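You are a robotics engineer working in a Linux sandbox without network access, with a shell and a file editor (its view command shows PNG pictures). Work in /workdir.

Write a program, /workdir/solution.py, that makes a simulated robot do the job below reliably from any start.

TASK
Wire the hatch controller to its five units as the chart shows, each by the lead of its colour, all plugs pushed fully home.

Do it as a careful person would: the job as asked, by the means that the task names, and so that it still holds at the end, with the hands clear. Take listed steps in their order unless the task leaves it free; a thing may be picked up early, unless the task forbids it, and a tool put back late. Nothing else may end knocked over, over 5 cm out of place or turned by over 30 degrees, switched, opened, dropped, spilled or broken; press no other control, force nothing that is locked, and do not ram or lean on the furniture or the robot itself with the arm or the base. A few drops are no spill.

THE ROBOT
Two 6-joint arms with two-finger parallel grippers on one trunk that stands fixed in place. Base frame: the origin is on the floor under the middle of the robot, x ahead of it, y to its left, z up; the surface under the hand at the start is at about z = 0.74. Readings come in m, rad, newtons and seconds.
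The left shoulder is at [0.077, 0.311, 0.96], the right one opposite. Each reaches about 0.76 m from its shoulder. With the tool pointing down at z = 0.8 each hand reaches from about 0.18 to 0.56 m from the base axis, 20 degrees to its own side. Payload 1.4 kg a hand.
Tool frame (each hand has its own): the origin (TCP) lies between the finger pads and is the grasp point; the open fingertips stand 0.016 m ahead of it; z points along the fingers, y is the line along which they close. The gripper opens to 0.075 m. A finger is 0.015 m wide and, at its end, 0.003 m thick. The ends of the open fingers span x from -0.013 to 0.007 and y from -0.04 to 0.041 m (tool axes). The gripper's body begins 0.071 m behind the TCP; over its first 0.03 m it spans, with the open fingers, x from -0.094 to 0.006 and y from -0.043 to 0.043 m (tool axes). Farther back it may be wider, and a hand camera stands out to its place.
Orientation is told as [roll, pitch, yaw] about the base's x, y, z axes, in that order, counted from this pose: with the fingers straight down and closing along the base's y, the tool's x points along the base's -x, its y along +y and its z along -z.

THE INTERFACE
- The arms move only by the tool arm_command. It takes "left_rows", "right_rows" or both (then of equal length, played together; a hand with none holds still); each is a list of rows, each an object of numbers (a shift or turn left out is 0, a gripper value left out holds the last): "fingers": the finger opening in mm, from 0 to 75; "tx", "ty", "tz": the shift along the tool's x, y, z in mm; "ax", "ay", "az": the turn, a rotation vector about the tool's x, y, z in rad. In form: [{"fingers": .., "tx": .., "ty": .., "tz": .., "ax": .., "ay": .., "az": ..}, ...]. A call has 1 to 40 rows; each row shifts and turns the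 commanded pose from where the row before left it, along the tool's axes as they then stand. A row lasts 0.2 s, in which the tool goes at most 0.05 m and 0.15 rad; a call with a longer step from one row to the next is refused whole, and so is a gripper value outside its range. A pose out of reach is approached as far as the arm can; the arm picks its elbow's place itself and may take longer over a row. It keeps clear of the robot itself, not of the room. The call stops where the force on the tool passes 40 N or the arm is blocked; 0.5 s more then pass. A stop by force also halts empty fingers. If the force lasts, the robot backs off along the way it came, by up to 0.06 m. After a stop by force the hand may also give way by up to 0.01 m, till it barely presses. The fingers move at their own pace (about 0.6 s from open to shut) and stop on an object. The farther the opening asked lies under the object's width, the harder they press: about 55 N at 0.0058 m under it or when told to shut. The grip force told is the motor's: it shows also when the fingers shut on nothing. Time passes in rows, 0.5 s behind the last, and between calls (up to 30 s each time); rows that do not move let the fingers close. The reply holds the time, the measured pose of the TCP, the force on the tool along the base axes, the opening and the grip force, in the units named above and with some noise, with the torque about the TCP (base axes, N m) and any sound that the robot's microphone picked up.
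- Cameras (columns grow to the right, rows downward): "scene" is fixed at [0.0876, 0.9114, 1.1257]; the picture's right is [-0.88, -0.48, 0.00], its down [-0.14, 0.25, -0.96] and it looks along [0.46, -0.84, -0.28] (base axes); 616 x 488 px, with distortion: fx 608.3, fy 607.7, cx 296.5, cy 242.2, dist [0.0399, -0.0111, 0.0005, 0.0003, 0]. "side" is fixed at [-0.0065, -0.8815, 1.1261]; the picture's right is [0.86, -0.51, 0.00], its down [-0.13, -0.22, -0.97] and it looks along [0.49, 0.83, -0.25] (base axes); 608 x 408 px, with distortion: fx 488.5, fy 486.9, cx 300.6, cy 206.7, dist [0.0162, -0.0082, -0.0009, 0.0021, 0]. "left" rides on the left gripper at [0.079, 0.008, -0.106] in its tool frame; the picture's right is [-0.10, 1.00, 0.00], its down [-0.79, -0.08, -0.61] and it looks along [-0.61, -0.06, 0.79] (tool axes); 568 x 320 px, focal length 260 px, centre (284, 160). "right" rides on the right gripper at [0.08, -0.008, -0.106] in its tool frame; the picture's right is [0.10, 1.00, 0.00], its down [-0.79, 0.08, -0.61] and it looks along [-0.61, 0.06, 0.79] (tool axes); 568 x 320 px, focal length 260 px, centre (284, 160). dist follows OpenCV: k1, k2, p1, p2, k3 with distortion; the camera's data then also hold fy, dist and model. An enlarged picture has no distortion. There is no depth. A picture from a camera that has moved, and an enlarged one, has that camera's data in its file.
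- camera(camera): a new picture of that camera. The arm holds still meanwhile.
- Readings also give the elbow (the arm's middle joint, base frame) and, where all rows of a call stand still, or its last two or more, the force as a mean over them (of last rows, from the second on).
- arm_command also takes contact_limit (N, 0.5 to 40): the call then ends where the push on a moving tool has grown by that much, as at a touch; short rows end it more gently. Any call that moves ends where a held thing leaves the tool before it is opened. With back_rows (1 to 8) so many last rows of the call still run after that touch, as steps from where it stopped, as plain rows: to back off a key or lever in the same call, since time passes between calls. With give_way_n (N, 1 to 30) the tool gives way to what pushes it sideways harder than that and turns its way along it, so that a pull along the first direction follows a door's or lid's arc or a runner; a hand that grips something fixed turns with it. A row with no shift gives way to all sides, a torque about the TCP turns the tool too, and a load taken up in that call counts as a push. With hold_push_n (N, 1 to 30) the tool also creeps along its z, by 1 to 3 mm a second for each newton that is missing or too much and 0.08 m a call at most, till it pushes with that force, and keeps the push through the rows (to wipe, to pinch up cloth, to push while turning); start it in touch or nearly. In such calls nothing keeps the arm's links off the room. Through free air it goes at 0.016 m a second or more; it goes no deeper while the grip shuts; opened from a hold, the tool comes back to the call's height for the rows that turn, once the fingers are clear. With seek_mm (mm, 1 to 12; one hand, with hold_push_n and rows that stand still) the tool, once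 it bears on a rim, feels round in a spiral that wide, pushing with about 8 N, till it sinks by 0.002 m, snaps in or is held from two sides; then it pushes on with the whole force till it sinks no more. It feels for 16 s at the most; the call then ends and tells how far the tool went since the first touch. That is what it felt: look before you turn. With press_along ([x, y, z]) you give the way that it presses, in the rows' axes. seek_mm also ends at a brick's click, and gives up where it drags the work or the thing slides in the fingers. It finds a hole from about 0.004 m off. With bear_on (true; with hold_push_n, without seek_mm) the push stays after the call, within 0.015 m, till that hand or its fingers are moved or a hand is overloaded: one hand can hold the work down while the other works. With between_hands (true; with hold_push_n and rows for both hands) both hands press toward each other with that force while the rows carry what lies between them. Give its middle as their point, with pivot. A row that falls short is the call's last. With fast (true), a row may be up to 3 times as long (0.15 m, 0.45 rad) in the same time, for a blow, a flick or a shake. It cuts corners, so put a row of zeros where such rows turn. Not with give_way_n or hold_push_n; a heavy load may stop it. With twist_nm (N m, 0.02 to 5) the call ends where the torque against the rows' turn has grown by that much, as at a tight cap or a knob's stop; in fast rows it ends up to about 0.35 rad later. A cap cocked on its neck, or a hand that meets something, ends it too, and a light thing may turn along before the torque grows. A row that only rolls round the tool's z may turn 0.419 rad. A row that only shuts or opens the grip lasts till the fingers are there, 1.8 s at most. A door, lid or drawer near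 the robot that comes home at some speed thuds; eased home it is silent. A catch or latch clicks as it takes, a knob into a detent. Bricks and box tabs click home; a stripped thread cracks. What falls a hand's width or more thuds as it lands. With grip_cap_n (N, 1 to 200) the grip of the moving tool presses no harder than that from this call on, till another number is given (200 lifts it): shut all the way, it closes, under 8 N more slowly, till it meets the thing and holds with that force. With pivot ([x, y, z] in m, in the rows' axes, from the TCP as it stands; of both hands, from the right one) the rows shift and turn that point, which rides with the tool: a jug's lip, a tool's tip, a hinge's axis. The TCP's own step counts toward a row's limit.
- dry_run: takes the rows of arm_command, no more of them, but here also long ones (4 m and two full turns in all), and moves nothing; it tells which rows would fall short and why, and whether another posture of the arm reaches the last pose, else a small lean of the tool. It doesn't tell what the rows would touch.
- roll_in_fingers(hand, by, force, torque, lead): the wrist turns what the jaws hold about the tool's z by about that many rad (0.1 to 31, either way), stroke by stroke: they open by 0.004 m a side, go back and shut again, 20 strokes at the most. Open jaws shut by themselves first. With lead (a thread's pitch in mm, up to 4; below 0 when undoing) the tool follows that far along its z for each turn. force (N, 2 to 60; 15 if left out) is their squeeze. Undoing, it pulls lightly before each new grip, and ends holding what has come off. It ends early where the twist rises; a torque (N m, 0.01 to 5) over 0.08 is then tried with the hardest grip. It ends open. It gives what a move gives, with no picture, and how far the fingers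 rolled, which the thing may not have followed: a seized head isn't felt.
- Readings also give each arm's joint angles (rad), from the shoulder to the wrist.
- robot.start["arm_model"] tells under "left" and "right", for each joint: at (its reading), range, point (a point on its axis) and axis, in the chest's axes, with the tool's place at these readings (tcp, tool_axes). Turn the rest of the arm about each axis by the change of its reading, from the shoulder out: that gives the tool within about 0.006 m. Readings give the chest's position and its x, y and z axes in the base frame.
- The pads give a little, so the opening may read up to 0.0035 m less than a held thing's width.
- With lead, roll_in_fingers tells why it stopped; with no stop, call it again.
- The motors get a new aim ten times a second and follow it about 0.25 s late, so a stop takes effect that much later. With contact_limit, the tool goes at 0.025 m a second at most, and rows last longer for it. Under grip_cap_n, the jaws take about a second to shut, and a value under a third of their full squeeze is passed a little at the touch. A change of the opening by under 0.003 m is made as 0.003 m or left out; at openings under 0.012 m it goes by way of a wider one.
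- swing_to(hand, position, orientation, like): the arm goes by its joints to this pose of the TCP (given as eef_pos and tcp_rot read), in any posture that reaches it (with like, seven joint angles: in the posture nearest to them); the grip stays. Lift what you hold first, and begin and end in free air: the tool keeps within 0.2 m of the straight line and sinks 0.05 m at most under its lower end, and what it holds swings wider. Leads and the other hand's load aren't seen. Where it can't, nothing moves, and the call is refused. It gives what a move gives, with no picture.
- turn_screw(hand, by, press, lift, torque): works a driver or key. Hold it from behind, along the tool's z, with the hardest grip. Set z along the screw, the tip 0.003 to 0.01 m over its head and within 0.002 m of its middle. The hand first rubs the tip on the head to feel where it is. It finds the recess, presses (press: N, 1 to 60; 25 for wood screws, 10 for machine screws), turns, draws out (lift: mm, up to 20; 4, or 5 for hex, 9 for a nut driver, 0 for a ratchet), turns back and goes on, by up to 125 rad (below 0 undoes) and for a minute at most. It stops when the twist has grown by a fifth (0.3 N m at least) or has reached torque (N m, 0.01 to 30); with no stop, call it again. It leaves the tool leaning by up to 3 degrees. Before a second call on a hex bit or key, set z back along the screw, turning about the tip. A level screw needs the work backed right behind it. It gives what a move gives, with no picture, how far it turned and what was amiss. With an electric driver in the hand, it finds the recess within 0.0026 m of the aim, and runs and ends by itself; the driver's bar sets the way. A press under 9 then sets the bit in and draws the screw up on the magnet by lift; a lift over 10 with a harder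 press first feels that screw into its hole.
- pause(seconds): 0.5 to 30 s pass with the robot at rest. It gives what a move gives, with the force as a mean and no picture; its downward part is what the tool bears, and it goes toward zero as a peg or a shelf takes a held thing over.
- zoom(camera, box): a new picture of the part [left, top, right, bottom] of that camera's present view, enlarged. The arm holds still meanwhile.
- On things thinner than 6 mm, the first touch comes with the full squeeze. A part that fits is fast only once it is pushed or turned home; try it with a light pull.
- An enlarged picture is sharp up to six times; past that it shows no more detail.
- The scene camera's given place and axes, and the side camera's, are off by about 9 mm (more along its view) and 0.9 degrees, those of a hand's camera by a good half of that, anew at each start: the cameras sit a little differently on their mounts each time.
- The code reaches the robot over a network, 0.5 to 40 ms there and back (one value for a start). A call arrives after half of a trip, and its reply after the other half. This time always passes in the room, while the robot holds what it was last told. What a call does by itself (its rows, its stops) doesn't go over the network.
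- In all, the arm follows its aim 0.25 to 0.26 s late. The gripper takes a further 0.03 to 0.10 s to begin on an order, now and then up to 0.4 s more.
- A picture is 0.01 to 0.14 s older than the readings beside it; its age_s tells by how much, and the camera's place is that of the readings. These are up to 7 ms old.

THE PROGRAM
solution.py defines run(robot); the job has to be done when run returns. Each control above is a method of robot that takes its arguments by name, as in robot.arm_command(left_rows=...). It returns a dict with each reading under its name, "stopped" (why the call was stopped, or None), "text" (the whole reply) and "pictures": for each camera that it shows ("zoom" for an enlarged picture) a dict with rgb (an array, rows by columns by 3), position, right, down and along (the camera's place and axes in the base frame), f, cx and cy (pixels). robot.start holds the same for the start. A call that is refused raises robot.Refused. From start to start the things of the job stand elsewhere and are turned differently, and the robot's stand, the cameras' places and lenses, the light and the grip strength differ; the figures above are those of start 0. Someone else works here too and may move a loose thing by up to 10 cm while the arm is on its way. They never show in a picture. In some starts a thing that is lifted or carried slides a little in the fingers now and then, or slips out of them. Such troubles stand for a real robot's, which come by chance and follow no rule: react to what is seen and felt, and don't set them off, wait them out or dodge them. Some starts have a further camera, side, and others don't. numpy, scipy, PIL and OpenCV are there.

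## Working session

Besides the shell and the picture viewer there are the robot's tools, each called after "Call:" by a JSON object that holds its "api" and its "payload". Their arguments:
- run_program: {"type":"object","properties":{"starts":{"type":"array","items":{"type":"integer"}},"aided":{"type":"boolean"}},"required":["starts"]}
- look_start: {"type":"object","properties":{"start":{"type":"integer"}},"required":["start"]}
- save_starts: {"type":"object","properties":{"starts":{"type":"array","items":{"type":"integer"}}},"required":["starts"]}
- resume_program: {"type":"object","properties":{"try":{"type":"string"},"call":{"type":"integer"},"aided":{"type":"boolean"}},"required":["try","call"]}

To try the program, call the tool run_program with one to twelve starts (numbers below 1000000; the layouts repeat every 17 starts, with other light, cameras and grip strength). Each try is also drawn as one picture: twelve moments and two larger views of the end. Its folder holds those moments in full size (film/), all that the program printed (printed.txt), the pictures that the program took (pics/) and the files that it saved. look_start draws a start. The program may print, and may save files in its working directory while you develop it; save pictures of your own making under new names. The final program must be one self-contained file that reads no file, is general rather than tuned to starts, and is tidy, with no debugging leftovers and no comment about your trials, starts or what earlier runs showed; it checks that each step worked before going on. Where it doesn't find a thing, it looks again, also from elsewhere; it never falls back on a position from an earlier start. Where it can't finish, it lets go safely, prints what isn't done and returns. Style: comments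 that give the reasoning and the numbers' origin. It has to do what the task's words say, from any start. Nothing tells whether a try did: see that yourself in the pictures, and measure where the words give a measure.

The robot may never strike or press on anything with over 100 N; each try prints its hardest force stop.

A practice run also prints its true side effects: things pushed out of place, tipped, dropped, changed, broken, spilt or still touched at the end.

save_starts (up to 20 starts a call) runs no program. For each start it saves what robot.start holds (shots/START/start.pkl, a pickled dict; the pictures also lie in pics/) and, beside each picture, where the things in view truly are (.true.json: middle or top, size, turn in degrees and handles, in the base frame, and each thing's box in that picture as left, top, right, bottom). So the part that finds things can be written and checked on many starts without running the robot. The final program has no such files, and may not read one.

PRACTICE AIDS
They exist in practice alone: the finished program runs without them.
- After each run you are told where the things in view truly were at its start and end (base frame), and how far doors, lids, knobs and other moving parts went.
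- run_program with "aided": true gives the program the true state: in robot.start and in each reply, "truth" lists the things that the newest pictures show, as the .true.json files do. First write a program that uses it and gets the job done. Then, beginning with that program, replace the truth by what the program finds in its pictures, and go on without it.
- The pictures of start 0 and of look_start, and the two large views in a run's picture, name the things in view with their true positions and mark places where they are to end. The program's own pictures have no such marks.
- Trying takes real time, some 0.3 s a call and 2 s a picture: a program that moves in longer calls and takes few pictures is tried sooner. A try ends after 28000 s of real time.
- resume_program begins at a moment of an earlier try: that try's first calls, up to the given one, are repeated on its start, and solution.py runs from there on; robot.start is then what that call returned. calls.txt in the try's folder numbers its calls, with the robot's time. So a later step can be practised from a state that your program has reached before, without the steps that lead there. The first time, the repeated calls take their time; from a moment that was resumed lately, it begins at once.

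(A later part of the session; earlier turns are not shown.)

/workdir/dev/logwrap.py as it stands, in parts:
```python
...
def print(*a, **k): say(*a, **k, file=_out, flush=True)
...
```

Call:
{"api": "run_program", "payload": {"starts": [212,213,214,215,216,217,218,219,220,221,222,223]}}

```text
start 212: the program ran to its end; ended at 728 s after 931 calls; force stops 0; side effects: none; picture: runs/033_start212/film.png
truly, at the start (base frame, m): red lead middle [0.734, -0.316, 0.743]; red plug middle [0.625, -0.319, 0.746], turned 108.0 degrees; red plug middle [0.643, -0.376, 0.746], turned 108.0 degrees; green lead middle [0.221, -0.184, 0.741]; green plug middle [0.329, -0.16, 0.746], turned -93.0 degrees; green plug middle [0.326, -0.219, 0.746], turned -93.0 degrees; white lead middle [0.289, 0.19, 0.743]; white plug middle [0.375, 0.19, 0.746], turned -73.0 degrees; white plug middle [0.392, 0.133, 0.746], turned -73.0 degrees; yellow lead middle [0.53, 0.457, 0.743]; yellow plug middle [0.442, 0.49, 0.747], turned 55.0 degrees; yellow plug middle [0.407, 0.441, 0.747], turned 55.0 degrees; blue lead middle [0.233, 0.033, 0.742]; blue plug middle [0.339, 0.057, 0.745], turned -93.0 degrees; blue plug middle [0.336, -0.002, 0.745], turned -93.0 degrees; wiring chart middle [0.642, 0.082, 0.873], turned -90.0 degrees
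truly, at the end (base frame, m): red lead middle [0.33, 0.153, 0.757]; red plug middle [0.44, 0.126, 0.778], turned -90.0 degrees; red plug middle [0.44, 0.2, 0.778], turned -90.0 degrees; green lead middle [0.33, 0.179, 0.754]; green plug middle [0.442, 0.272, 0.778], turned -90.0 degrees; green plug middle [0.442, 0.088, 0.778], turned -90.0 degrees; white lead middle [0.339, 0.209, 0.753]; white plug middle [0.44, 0.35, 0.778], turned -90.0 degrees; white plug middle [0.44, 0.05, 0.778], turned -90.0 degrees; yellow lead middle [0.32, -0.085, 0.754]; yellow plug middle [0.441, -0.13, 0.778], turned -91.0 degrees; yellow plug middle [0.441, -0.026, 0.778], turned -91.0 degrees; blue lead middle [0.335, -0.112, 0.753]; blue plug middle [0.44, 0.012, 0.778], turned -90.0 degrees; blue plug middle [0.439, -0.245, 0.778], turned -90.0 degrees
Done: all ten plugs are seen to be home.

start 213: the program ran to its end; ended at 588 s after 748 calls; force stops 0; side effects: none; picture: runs/033_start213/film.png
truly, at the start (base frame, m): red lead middle [0.641, -0.381, 0.743]; red plug middle [0.546, -0.326, 0.746], turned 76.0 degrees; red plug middle [0.531, -0.384, 0.746], turned 76.0 degrees; green lead middle [0.304, -0.195, 0.742]; green plug middle [0.411, -0.162, 0.746], turned -88.0 degrees; green plug middle [0.412, -0.221, 0.746], turned -88.0 degrees; white lead middle [0.281, 0.35, 0.743]; white plug middle [0.388, 0.332, 0.746], turned -115.0 degrees; white plug middle [0.363, 0.278, 0.746], turned -115.0 degrees; yellow lead middle [0.741, 0.422, 0.743]; yellow plug middle [0.634, 0.451, 0.747], turned 91.0 degrees; yellow plug middle [0.635, 0.391, 0.747], turned 91.0 degrees; blue lead middle [0.295, 0.098, 0.742]; blue plug middle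 [0.4, 0.067, 0.745], turned -122.0 degrees; blue plug middle [0.368, 0.016, 0.745], turned -122.0 degrees; wiring chart middle [0.651, 0.095, 0.873], turned -86.0 degrees
truly, at the end (base frame, m): red lead middle [0.338, 0.229, 0.758]; red plug middle [0.44, 0.176, 0.778], turned -90.0 degrees; red plug middle [0.44, 0.25, 0.778], turned -90.0 degrees; green lead middle [0.331, 0.217, 0.754]; green plug middle [0.442, 0.322, 0.778], turned -90.0 degrees; green plug middle [0.442, 0.138, 0.778], turned -90.0 degrees; white lead middle [0.338, 0.249, 0.753]; white plug middle [0.44, 0.4, 0.778], turned -89.0 degrees; white plug middle [0.44, 0.1, 0.778], turned -90.0 degrees; yellow lead middle [0.342, 0.007, 0.758]; yellow plug middle [0.441, -0.08, 0.778], turned -90.0 degrees; yellow plug middle [0.441, 0.024, 0.778], turned -90.0 degrees; blue lead middle [0.333, -0.071, 0.753]; blue plug middle [0.439, 0.062, 0.778], turned -90.0 degrees; blue plug middle [0.439, -0.195, 0.778], turned -90.0 degrees
Done: all ten plugs are seen to be home.

start 214: the program ran to its end; ended at 675 s after 864 calls; force stops 0; side effects: none; picture: runs/033_start214/film.png
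truly, at the start (base frame, m): red lead middle [0.688, -0.248, 0.743]; red plug middle [0.574, -0.211, 0.746], turned 102.0 degrees; red plug middle [0.586, -0.269, 0.746], turned 101.0 degrees; green lead middle [0.27, -0.187, 0.742]; green plug middle [0.381, -0.179, 0.746], turned -102.0 degrees; green plug middle [0.369, -0.237, 0.746], turned -102.0 degrees; white lead middle [0.295, 0.379, 0.743]; white plug middle [0.401, 0.353, 0.746], turned -120.0 degrees; white plug middle [0.372, 0.301, 0.746], turned -120.0 degrees; yellow lead middle [0.619, 0.459, 0.743]; yellow plug middle [0.51, 0.479, 0.747], turned 95.0 degrees; yellow plug middle [0.515, 0.419, 0.747], turned 95.0 degrees; blue lead middle [0.297, 0.008, 0.742]; blue plug middle [0.403, -0.013, 0.745], turned -117.0 degrees; blue plug middle [0.376, -0.066, 0.745], turned -117.0 degrees; wiring chart middle [0.666, 0.048, 0.873], turned -90.0 degrees
truly, at the end (base frame, m): red lead middle [0.328, 0.178, 0.755]; red plug middle [0.44, 0.126, 0.778], turned -90.0 degrees; red plug middle [0.44, 0.2, 0.778], turned -90.0 degrees; green lead middle [0.331, 0.171, 0.754]; green plug middle [0.442, 0.272, 0.778], turned -90.0 degrees; green plug middle [0.442, 0.088, 0.778], turned -90.0 degrees; white lead middle [0.34, 0.199, 0.753]; white plug middle [0.44, 0.35, 0.778], turned -89.0 degrees; white plug middle [0.44, 0.05, 0.778], turned -90.0 degrees; yellow lead middle [0.332, -0.06, 0.755]; yellow plug middle [0.441, -0.13, 0.778], turned -90.0 degrees; yellow plug middle [0.441, -0.026, 0.778], turned -91.0 degrees; blue lead middle [0.335, -0.117, 0.753]; blue plug middle [0.439, 0.012, 0.778], turned -90.0 degrees; blue plug middle [0.439, -0.244, 0.778], turned -91.0 degrees
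Trying anew: the fingers get no clean hold of the yellow plug.
Trying anew: the fingers get no clean hold of the red plug.
Done: all ten plugs are seen to be home.

start 215: the program ran to its end; ended at 671 s after 831 calls; force stops 0; side effects: none; picture: runs/033_start215/film.png
truly, at the start (base frame, m): red lead middle [0.559, -0.415, 0.743]; red plug middle [0.451, -0.402, 0.746], turned 99.0 degrees; red plug middle [0.46, -0.461, 0.746], turned 99.0 degrees; green lead middle [0.15, -0.187, 0.714]; green plug middle [0.249, -0.147, 0.747], turned -86.0 degrees; green plug middle [0.254, -0.208, 0.746], turned -86.0 degrees; white lead middle [0.301, 0.16, 0.743]; white plug middle [0.409, 0.189, 0.746], turned -90.0 degrees; white plug middle [0.405, 0.126, 0.746], turned -93.0 degrees; yellow lead middle [0.719, 0.285, 0.743]; yellow plug middle [0.63, 0.351, 0.747], turned 69.0 degrees; yellow plug middle [0.608, 0.295, 0.747], turned 69.0 degrees; blue lead middle [0.296, -0.033, 0.742]; blue plug middle [0.403, -0.018, 0.745], turned -97.0 degrees; blue plug middle [0.392, -0.076, 0.745], turned -99.0 degrees; wiring chart middle [0.672, -0.093, 0.873], turned -88.0 degrees
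truly, at the end (base frame, m): red lead middle [0.333, 0.115, 0.757]; red plug middle [0.44, 0.076, 0.778], turned -90.0 degrees; red plug middle [0.44, 0.15, 0.778], turned -90.0 degrees; green lead middle [0.332, 0.126, 0.754]; green plug middle [0.442, 0.222, 0.778], turned -89.0 degrees; green plug middle [0.442, 0.038, 0.778], turned -90.0 degrees; white lead middle [0.339, 0.144, 0.753]; white plug middle [0.44, 0.3, 0.778], turned -89.0 degrees; white plug middle [0.44, 0.0, 0.778], turned -90.0 degrees; yellow lead middle [0.346, -0.081, 0.759]; yellow plug middle [0.441, -0.18, 0.778], turned -90.0 degrees; yellow plug middle [0.441, -0.076, 0.778], turned -90.0 degrees; blue lead middle [0.332, -0.172, 0.752]; blue plug middle [0.439, -0.038, 0.778], turned -90.0 degrees; blue plug middle [0.439, -0.295, 0.778], turned -90.0 degrees
Done: all ten plugs are seen to be home.

start 216: the program ran to its end; ended at 649 s after 860 calls; force stops 0; side effects: none; picture: runs/033_start216/film.png
truly, at the start (base frame, m): red lead middle [0.652, -0.392, 0.743]; red plug middle [0.567, -0.323, 0.746], turned 67.0 degrees; red plug middle [0.544, -0.378, 0.746], turned 67.0 degrees; green lead middle [0.346, -0.15, 0.742]; green plug middle [0.457, -0.157, 0.746], turned -109.0 degrees; green plug middle [0.438, -0.213, 0.746], turned -109.0 degrees; white lead middle [0.316, 0.287, 0.743]; white plug middle [0.4, 0.356, 0.746], turned -66.0 degrees; white plug middle [0.424, 0.301, 0.746], turned -66.0 degrees; yellow lead middle [0.721, 0.417, 0.743]; yellow plug middle [0.628, 0.478, 0.747], turned 72.0 degrees; yellow plug middle [0.61, 0.421, 0.747], turned 72.0 degrees; blue lead middle [0.35, 0.088, 0.742]; blue plug middle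 [0.458, 0.093, 0.745], turned -103.0 degrees; blue plug middle [0.445, 0.035, 0.745], turned -103.0 degrees
truly, at the end (base frame, m): red lead middle [0.382, 0.158, 0.757]; red plug middle [0.49, 0.126, 0.778], turned -90.0 degrees; red plug middle [0.49, 0.2, 0.778], turned -90.0 degrees; green lead middle [0.381, 0.171, 0.754]; green plug middle [0.492, 0.272, 0.778], turned -90.0 degrees; green plug middle [0.492, 0.088, 0.778], turned -90.0 degrees; white lead middle [0.39, 0.196, 0.753]; white plug middle [0.49, 0.35, 0.778], turned -90.0 degrees; white plug middle [0.49, 0.05, 0.778], turned -90.0 degrees; yellow lead middle [0.383, -0.054, 0.755]; yellow plug middle [0.491, -0.13, 0.778], turned -90.0 degrees; yellow plug middle [0.491, -0.026, 0.778], turned -90.0 degrees; blue lead middle [0.385, -0.109, 0.752]; blue plug middle [0.489, 0.012, 0.778], turned -90.0 degrees; blue plug middle [0.489, -0.245, 0.778], turned -90.0 degrees
Done: all ten plugs are seen to be home.

start 217: the program ran to its end; ended at 671 s after 863 calls; force stops 0; side effects: none; picture: runs/033_start217/film.png
truly, at the start (base frame, m): red lead middle [0.685, -0.455, 0.743]; red plug middle [0.588, -0.405, 0.746], turned 79.0 degrees; red plug middle [0.576, -0.464, 0.746], turned 79.0 degrees; green lead middle [0.256, -0.265, 0.739]; green plug middle [0.347, -0.202, 0.746], turned -71.0 degrees; green plug middle [0.367, -0.257, 0.746], turned -71.0 degrees; white lead middle [0.294, 0.267, 0.743]; white plug middle [0.403, 0.253, 0.746], turned -113.0 degrees; white plug middle [0.379, 0.198, 0.746], turned -113.0 degrees; yellow lead middle [0.702, 0.438, 0.743]; yellow plug middle [0.593, 0.416, 0.747], turned 117.0 degrees; yellow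 plug middle [0.62, 0.363, 0.747], turned 117.0 degrees; blue lead middle [0.348, 0.038, 0.742]; blue plug middle [0.436, 0.102, 0.745], turned -70.0 degrees; blue plug middle [0.457, 0.046, 0.745], turned -70.0 degrees; wiring chart middle [0.714, -0.015, 0.873], turned -90.0 degrees
truly, at the end (base frame, m): red lead middle [0.382, 0.111, 0.757]; red plug middle [0.49, 0.076, 0.778], turned -90.0 degrees; red plug middle [0.49, 0.15, 0.778], turned -89.0 degrees; green lead middle [0.381, 0.121, 0.754]; green plug middle [0.492, 0.222, 0.778], turned -90.0 degrees; green plug middle [0.492, 0.038, 0.778], turned -90.0 degrees; white lead middle [0.389, 0.145, 0.753]; white plug middle [0.49, 0.3, 0.778], turned -89.0 degrees; white plug middle [0.49, 0.0, 0.778], turned -90.0 degrees; yellow lead middle [0.38, -0.11, 0.755]; yellow plug middle [0.491, -0.18, 0.778], turned -90.0 degrees; yellow plug middle [0.491, -0.076, 0.777], turned -90.0 degrees; blue lead middle [0.386, -0.165, 0.753]; blue plug middle [0.489, -0.038, 0.778], turned -90.0 degrees; blue plug middle [0.489, -0.295, 0.778], turned -90.0 degrees
Done: all ten plugs are seen to be home.

start 218: the program ran to its end; ended at 754 s after 995 calls; force stops 0; side effects: none; picture: runs/033_start218/film.png
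truly, at the start (base frame, m): red lead middle [0.706, -0.397, 0.743]; red plug middle [0.598, -0.417, 0.746], turned 117.0 degrees; red plug middle [0.625, -0.47, 0.746], turned 117.0 degrees; green lead middle [0.358, -0.084, 0.742]; green plug middle [0.474, -0.093, 0.746], turned -108.0 degrees; green plug middle [0.444, -0.146, 0.746], turned -109.0 degrees; white lead middle [0.318, 0.243, 0.743]; white plug middle [0.42, 0.283, 0.746], turned -85.0 degrees; white plug middle [0.425, 0.223, 0.746], turned -85.0 degrees; yellow lead middle [0.649, 0.466, 0.743]; yellow plug middle [0.542, 0.496, 0.747], turned 90.0 degrees; yellow plug middle [0.543, 0.436, 0.747], turned 90.0 degrees; blue lead middle [0.335, 0.046, 0.744]; blue plug middle [0.412, 0.127, 0.745], turned -57.0 degrees; blue plug middle [0.45, 0.064, 0.745], turned -69.0 degrees
truly, at the end (base frame, m): red lead middle [0.382, 0.107, 0.757]; red plug middle [0.49, 0.076, 0.778], turned -90.0 degrees; red plug middle [0.49, 0.15, 0.778], turned -90.0 degrees; green lead middle [0.381, 0.123, 0.754]; green plug middle [0.492, 0.222, 0.778], turned -90.0 degrees; green plug middle [0.492, 0.038, 0.778], turned -90.0 degrees; white lead middle [0.389, 0.147, 0.753]; white plug middle [0.49, 0.3, 0.778], turned -89.0 degrees; white plug middle [0.49, 0.0, 0.778], turned -90.0 degrees; yellow lead middle [0.382, -0.121, 0.755]; yellow plug middle [0.491, -0.18, 0.778], turned -90.0 degrees; yellow plug middle [0.491, -0.076, 0.778], turned -90.0 degrees; blue lead middle [0.386, -0.163, 0.752]; blue plug middle [0.489, -0.038, 0.778], turned -90.0 degrees; blue plug middle [0.489, -0.295, 0.778], turned -90.0 degrees
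Done: all ten plugs are seen to be home.

start 219: the program ran to its end; ended at 661 s after 830 calls; force stops 0; side effects: none; picture: runs/033_start219/film.png
truly, at the start (base frame, m): red lead middle [0.542, -0.585, 0.743]; red plug middle [0.46, -0.513, 0.746], turned 65.0 degrees; red plug middle [0.434, -0.567, 0.746], turned 65.0 degrees; green lead middle [0.269, -0.417, 0.742]; green plug middle [0.336, -0.328, 0.746], turned -53.0 degrees; green plug middle [0.372, -0.376, 0.746], turned -53.0 degrees; white lead middle [0.253, 0.165, 0.743]; white plug middle [0.358, 0.135, 0.746], turned -122.0 degrees; white plug middle [0.327, 0.084, 0.746], turned -122.0 degrees; yellow lead middle [0.689, 0.24, 0.743]; yellow plug middle [0.599, 0.304, 0.747], turned 70.0 degrees; yellow plug middle [0.578, 0.248, 0.747], turned 70.0 degrees; blue lead middle [0.267, -0.136, 0.742]; blue plug middle [0.375, -0.13, 0.745], turned -103.0 degrees; blue plug middle [0.362, -0.189, 0.745], turned -103.0 degrees
truly, at the end (base frame, m): red lead middle [0.331, 0.004, 0.758]; red plug middle [0.44, -0.024, 0.778], turned -90.0 degrees; red plug middle [0.44, 0.05, 0.778], turned -90.0 degrees; green lead middle [0.337, 0.005, 0.755]; green plug middle [0.442, 0.122, 0.778], turned -90.0 degrees; green plug middle [0.442, -0.062, 0.778], turned -90.0 degrees; white lead middle [0.344, 0.027, 0.755]; white plug middle [0.44, 0.2, 0.778], turned -90.0 degrees; white plug middle [0.44, -0.1, 0.778], turned -90.0 degrees; yellow lead middle [0.333, -0.205, 0.755]; yellow plug middle [0.441, -0.28, 0.778], turned -90.0 degrees; yellow plug middle [0.441, -0.176, 0.778], turned -90.0 degrees; blue lead middle [0.336, -0.265, 0.753]; blue plug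 middle [0.439, -0.138, 0.778], turned -90.0 degrees; blue plug middle [0.439, -0.395, 0.778], turned -90.0 degrees
Trying anew: the fingers get no clean hold of the red plug.
Done: all ten plugs are seen to be home.

start 220: the program ran to its end; ended at 696 s after 919 calls; force stops 0; side effects: none; picture: runs/033_start220/film.png
truly, at the start (base frame, m): red lead middle [0.652, -0.391, 0.743]; red plug middle [0.543, -0.402, 0.746], turned 112.0 degrees; red plug middle [0.566, -0.457, 0.746], turned 112.0 degrees; green lead middle [0.304, -0.13, 0.744]; green plug middle [0.414, -0.144, 0.746], turned -115.0 degrees; green plug middle [0.393, -0.204, 0.746], turned -115.0 degrees; white lead middle [0.335, 0.214, 0.743]; white plug middle [0.41, 0.294, 0.746], turned -59.0 degrees; white plug middle [0.441, 0.242, 0.746], turned -59.0 degrees; yellow lead middle [0.608, 0.46, 0.743]; yellow plug middle [0.498, 0.442, 0.747], turned 114.0 degrees; yellow plug middle [0.523, 0.388, 0.747], turned 114.0 degrees; blue lead middle [0.34, -0.008, 0.742]; blue plug middle [0.405, 0.079, 0.745], turned -53.0 degrees; blue plug middle [0.441, 0.032, 0.745], turned -53.0 degrees; wiring chart middle [0.712, -0.026, 0.873], turned -88.0 degrees
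truly, at the end (base frame, m): red lead middle [0.382, 0.109, 0.756]; red plug middle [0.49, 0.076, 0.778], turned -89.0 degrees; red plug middle [0.49, 0.15, 0.778], turned -90.0 degrees; green lead middle [0.381, 0.12, 0.754]; green plug middle [0.492, 0.222, 0.778], turned -90.0 degrees; green plug middle [0.492, 0.038, 0.778], turned -90.0 degrees; white lead middle [0.39, 0.15, 0.753]; white plug middle [0.49, 0.3, 0.778], turned -90.0 degrees; white plug middle [0.49, 0.0, 0.777], turned -90.0 degrees; yellow lead middle [0.383, -0.103, 0.756]; yellow plug middle [0.491, -0.18, 0.778], turned -90.0 degrees; yellow plug middle [0.491, -0.076, 0.778], turned -90.0 degrees; blue lead middle [0.385, -0.159, 0.753]; blue plug middle [0.489, -0.038, 0.778], turned -90.0 degrees; blue plug middle [0.489, -0.295, 0.778], turned -90.0 degrees
Trying anew: the fingers get no clean hold of the yellow plug.
Done: all ten plugs are seen to be home.

start 221: the program ran to its end; ended at 813 s after 1038 calls; force stops 0; side effects: none; picture: runs/033_start221/film.png
truly, at the start (base frame, m): red lead middle [0.741, -0.307, 0.743]; red plug middle [0.621, -0.303, 0.746], turned 119.0 degrees; red plug middle [0.65, -0.356, 0.746], turned 119.0 degrees; green lead middle [0.275, -0.258, 0.742]; green plug middle [0.371, -0.203, 0.746], turned -75.0 degrees; green plug middle [0.386, -0.26, 0.746], turned -75.0 degrees; white lead middle [0.287, 0.197, 0.742]; white plug middle [0.376, 0.253, 0.746], turned -75.0 degrees; white plug middle [0.395, 0.197, 0.746], turned -74.0 degrees; yellow lead middle [0.736, 0.397, 0.743]; yellow plug middle [0.633, 0.437, 0.747], turned 84.0 degrees; yellow plug middle [0.627, 0.378, 0.747], turned 84.0 degrees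; blue lead middle [0.299, 0.0, 0.742]; blue plug middle [0.399, 0.035, 0.745], turned -84.0 degrees; blue plug middle [0.407, -0.023, 0.745], turned -87.0 degrees
truly, at the end (base frame, m): red lead middle [0.374, 0.115, 0.756]; red plug middle [0.49, 0.076, 0.778], turned -90.0 degrees; red plug middle [0.49, 0.15, 0.778], turned -90.0 degrees; green lead middle [0.38, 0.132, 0.754]; green plug middle [0.492, 0.222, 0.778], turned -90.0 degrees; green plug middle [0.492, 0.038, 0.778], turned -90.0 degrees; white lead middle [0.389, 0.146, 0.753]; white plug middle [0.49, 0.3, 0.778], turned -89.0 degrees; white plug middle [0.49, 0.0, 0.778], turned -90.0 degrees; yellow lead middle [0.381, -0.117, 0.755]; yellow plug middle [0.491, -0.18, 0.778], turned -90.0 degrees; yellow plug middle [0.491, -0.076, 0.777], turned -90.0 degrees; blue lead middle [0.387, -0.167, 0.753]; blue plug middle [0.489, -0.038, 0.778], turned -90.0 degrees; blue plug middle [0.49, -0.295, 0.778], turned -90.0 degrees
Trying anew: a pose is out of reach.
Trying anew: the fingers get no clean hold of the yellow plug.
Done: all ten plugs are seen to be home.

start 222: the program ran to its end; ended at 795 s after 998 calls; force stops 0; side effects: none; picture: runs/033_start222/film.png
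truly, at the start (base frame, m): red lead middle [0.698, -0.294, 0.743]; red plug middle [0.588, -0.293, 0.746], turned 105.0 degrees; red plug middle [0.604, -0.351, 0.746], turned 105.0 degrees; green lead middle [0.218, -0.071, 0.74]; green plug middle [0.326, -0.049, 0.746], turned -94.0 degrees; green plug middle [0.323, -0.108, 0.746], turned -94.0 degrees; white lead middle [0.307, 0.417, 0.743]; white plug middle [0.414, 0.44, 0.746], turned -94.0 degrees; white plug middle [0.41, 0.38, 0.746], turned -94.0 degrees; yellow lead middle [0.742, 0.451, 0.743]; yellow plug middle [0.637, 0.457, 0.747], turned 96.0 degrees; yellow plug middle [0.643, 0.397, 0.747], turned 96.0 degrees; blue lead middle [0.282, 0.171, 0.742]; blue plug middle [0.388, 0.195, 0.745], turned -94.0 degrees; blue plug middle [0.385, 0.135, 0.745], turned -94.0 degrees; wiring chart middle [0.653, 0.114, 0.873], turned -93.0 degrees
truly, at the end (base frame, m): red lead middle [0.335, 0.221, 0.757]; red plug middle [0.44, 0.176, 0.778], turned -90.0 degrees; red plug middle [0.44, 0.25, 0.778], turned -90.0 degrees; green lead middle [0.33, 0.228, 0.754]; green plug middle [0.442, 0.322, 0.778], turned -90.0 degrees; green plug middle [0.442, 0.138, 0.778], turned -90.0 degrees; white lead middle [0.34, 0.25, 0.753]; white plug middle [0.44, 0.4, 0.778], turned -90.0 degrees; white plug middle [0.44, 0.1, 0.778], turned -90.0 degrees; yellow lead middle [0.331, -0.014, 0.755]; yellow plug middle [0.441, -0.08, 0.778], turned -90.0 degrees; yellow plug middle [0.441, 0.024, 0.778], turned -90.0 degrees; blue lead middle [0.336, -0.066, 0.752]; blue plug middle [0.439, 0.062, 0.778], turned -90.0 degrees; blue plug middle [0.439, -0.195, 0.778], turned -90.0 degrees
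Trying anew: the fingers get no clean hold of the yellow plug.
Done: all ten plugs are seen to be home.

start 223: the program ran to its end; ended at 705 s after 928 calls; force stops 0; side effects: none; picture: runs/033_start223/film.png
truly, at the start (base frame, m): red lead middle [0.728, -0.451, 0.743]; red plug middle [0.632, -0.399, 0.746], turned 77.0 degrees; red plug middle [0.619, -0.457, 0.746], turned 77.0 degrees; green lead middle [0.156, -0.27, 0.712]; green plug middle [0.244, -0.209, 0.747], turned -75.0 degrees; green plug middle [0.26, -0.27, 0.746], turned -76.0 degrees; white lead middle [0.293, 0.246, 0.743]; white plug middle [0.401, 0.232, 0.746], turned -113.0 degrees; white plug middle [0.378, 0.177, 0.746], turned -113.0 degrees; yellow lead middle [0.55, 0.412, 0.743]; yellow plug middle [0.442, 0.387, 0.747], turned 119.0 degrees; yellow plug middle [0.471, 0.334, 0.747], turned 119.0 degrees; blue lead middle [0.245, -0.071, 0.742]; blue plug middle [0.351, -0.046, 0.745], turned -93.0 degrees; blue plug middle [0.348, -0.106, 0.745], turned -93.0 degrees; wiring chart middle [0.648, 0.031, 0.873], turned -92.0 degrees
truly, at the end (base frame, m): red lead middle [0.332, 0.059, 0.757]; red plug middle [0.44, 0.026, 0.778], turned -90.0 degrees; red plug middle [0.44, 0.1, 0.778], turned -90.0 degrees; green lead middle [0.332, 0.077, 0.754]; green plug middle [0.442, 0.172, 0.778], turned -90.0 degrees; green plug middle [0.442, -0.012, 0.778], turned -90.0 degrees; white lead middle [0.339, 0.097, 0.753]; white plug middle [0.44, 0.25, 0.778], turned -90.0 degrees; white plug middle [0.44, -0.05, 0.778], turned -90.0 degrees; yellow lead middle [0.331, -0.156, 0.755]; yellow plug middle [0.441, -0.23, 0.778], turned -91.0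 degrees; yellow plug middle [0.441, -0.126, 0.778], turned -91.0 degrees; blue lead middle [0.336, -0.212, 0.753]; blue plug middle [0.439, -0.088, 0.778], turned -90.0 degrees; blue plug middle [0.439, -0.345, 0.778], turned -90.0 degrees
Done: all ten plugs are seen to be home.
```

```bash
cd /workdir && cmp solution.py dev/final_033.py && echo same && wc -l solution.py && python -c "import solution; print(solution.run)" && grep -nEi "open\(|truth|pickle|imwrite|\.save\(|np\.load|start [0-9]|trial|debug" solution.py | head -20; ls runs/033_start220
```

```text
same
2140 solution.py
<function run at 0x7feb268823e0>
calls.txt
film
film.png
pics
printed.txt
solution.py
```

View /workdir/runs/033_start220/film.png

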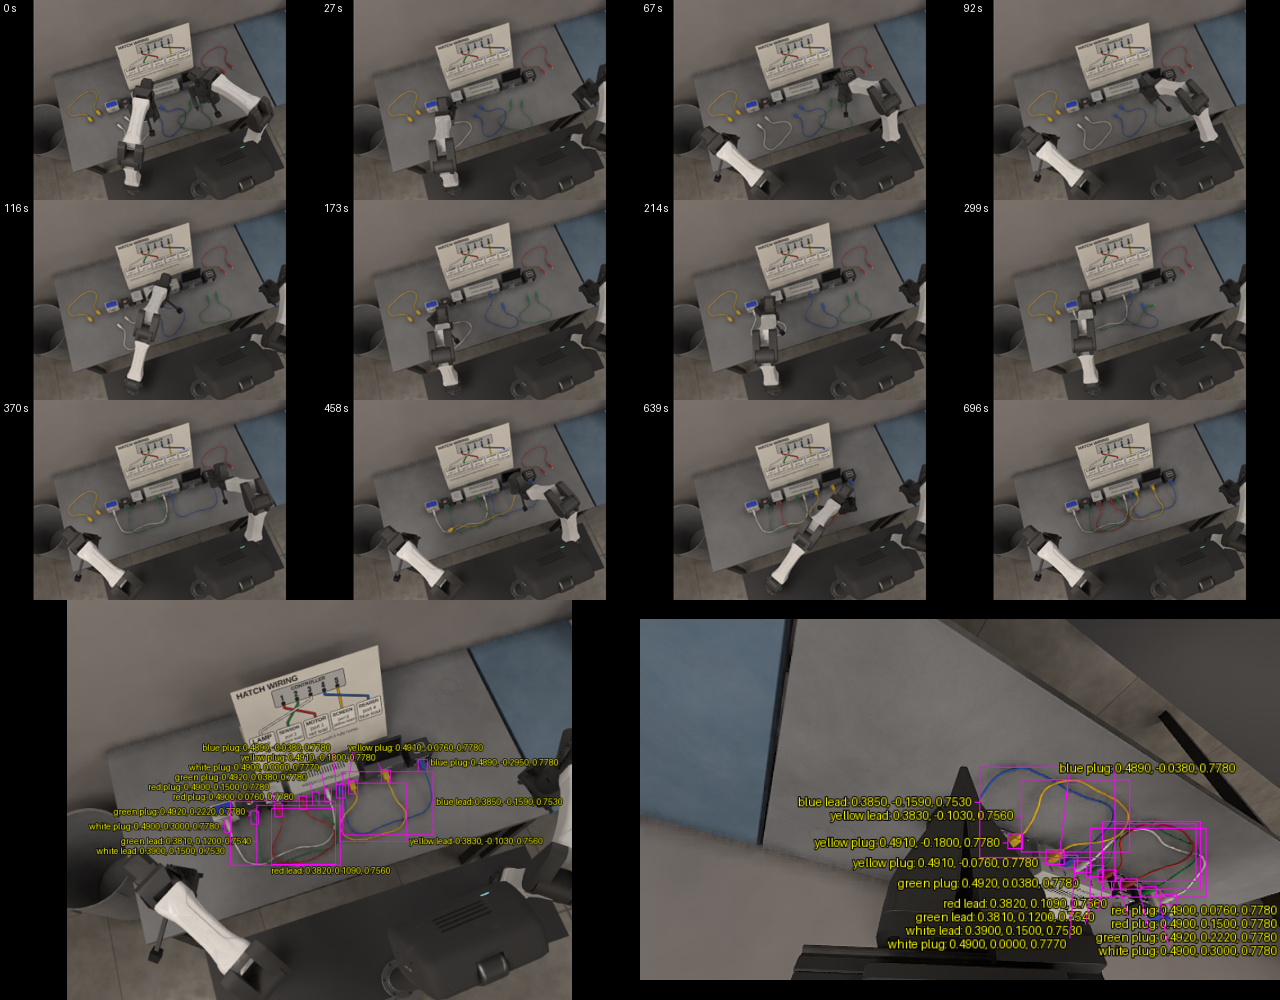

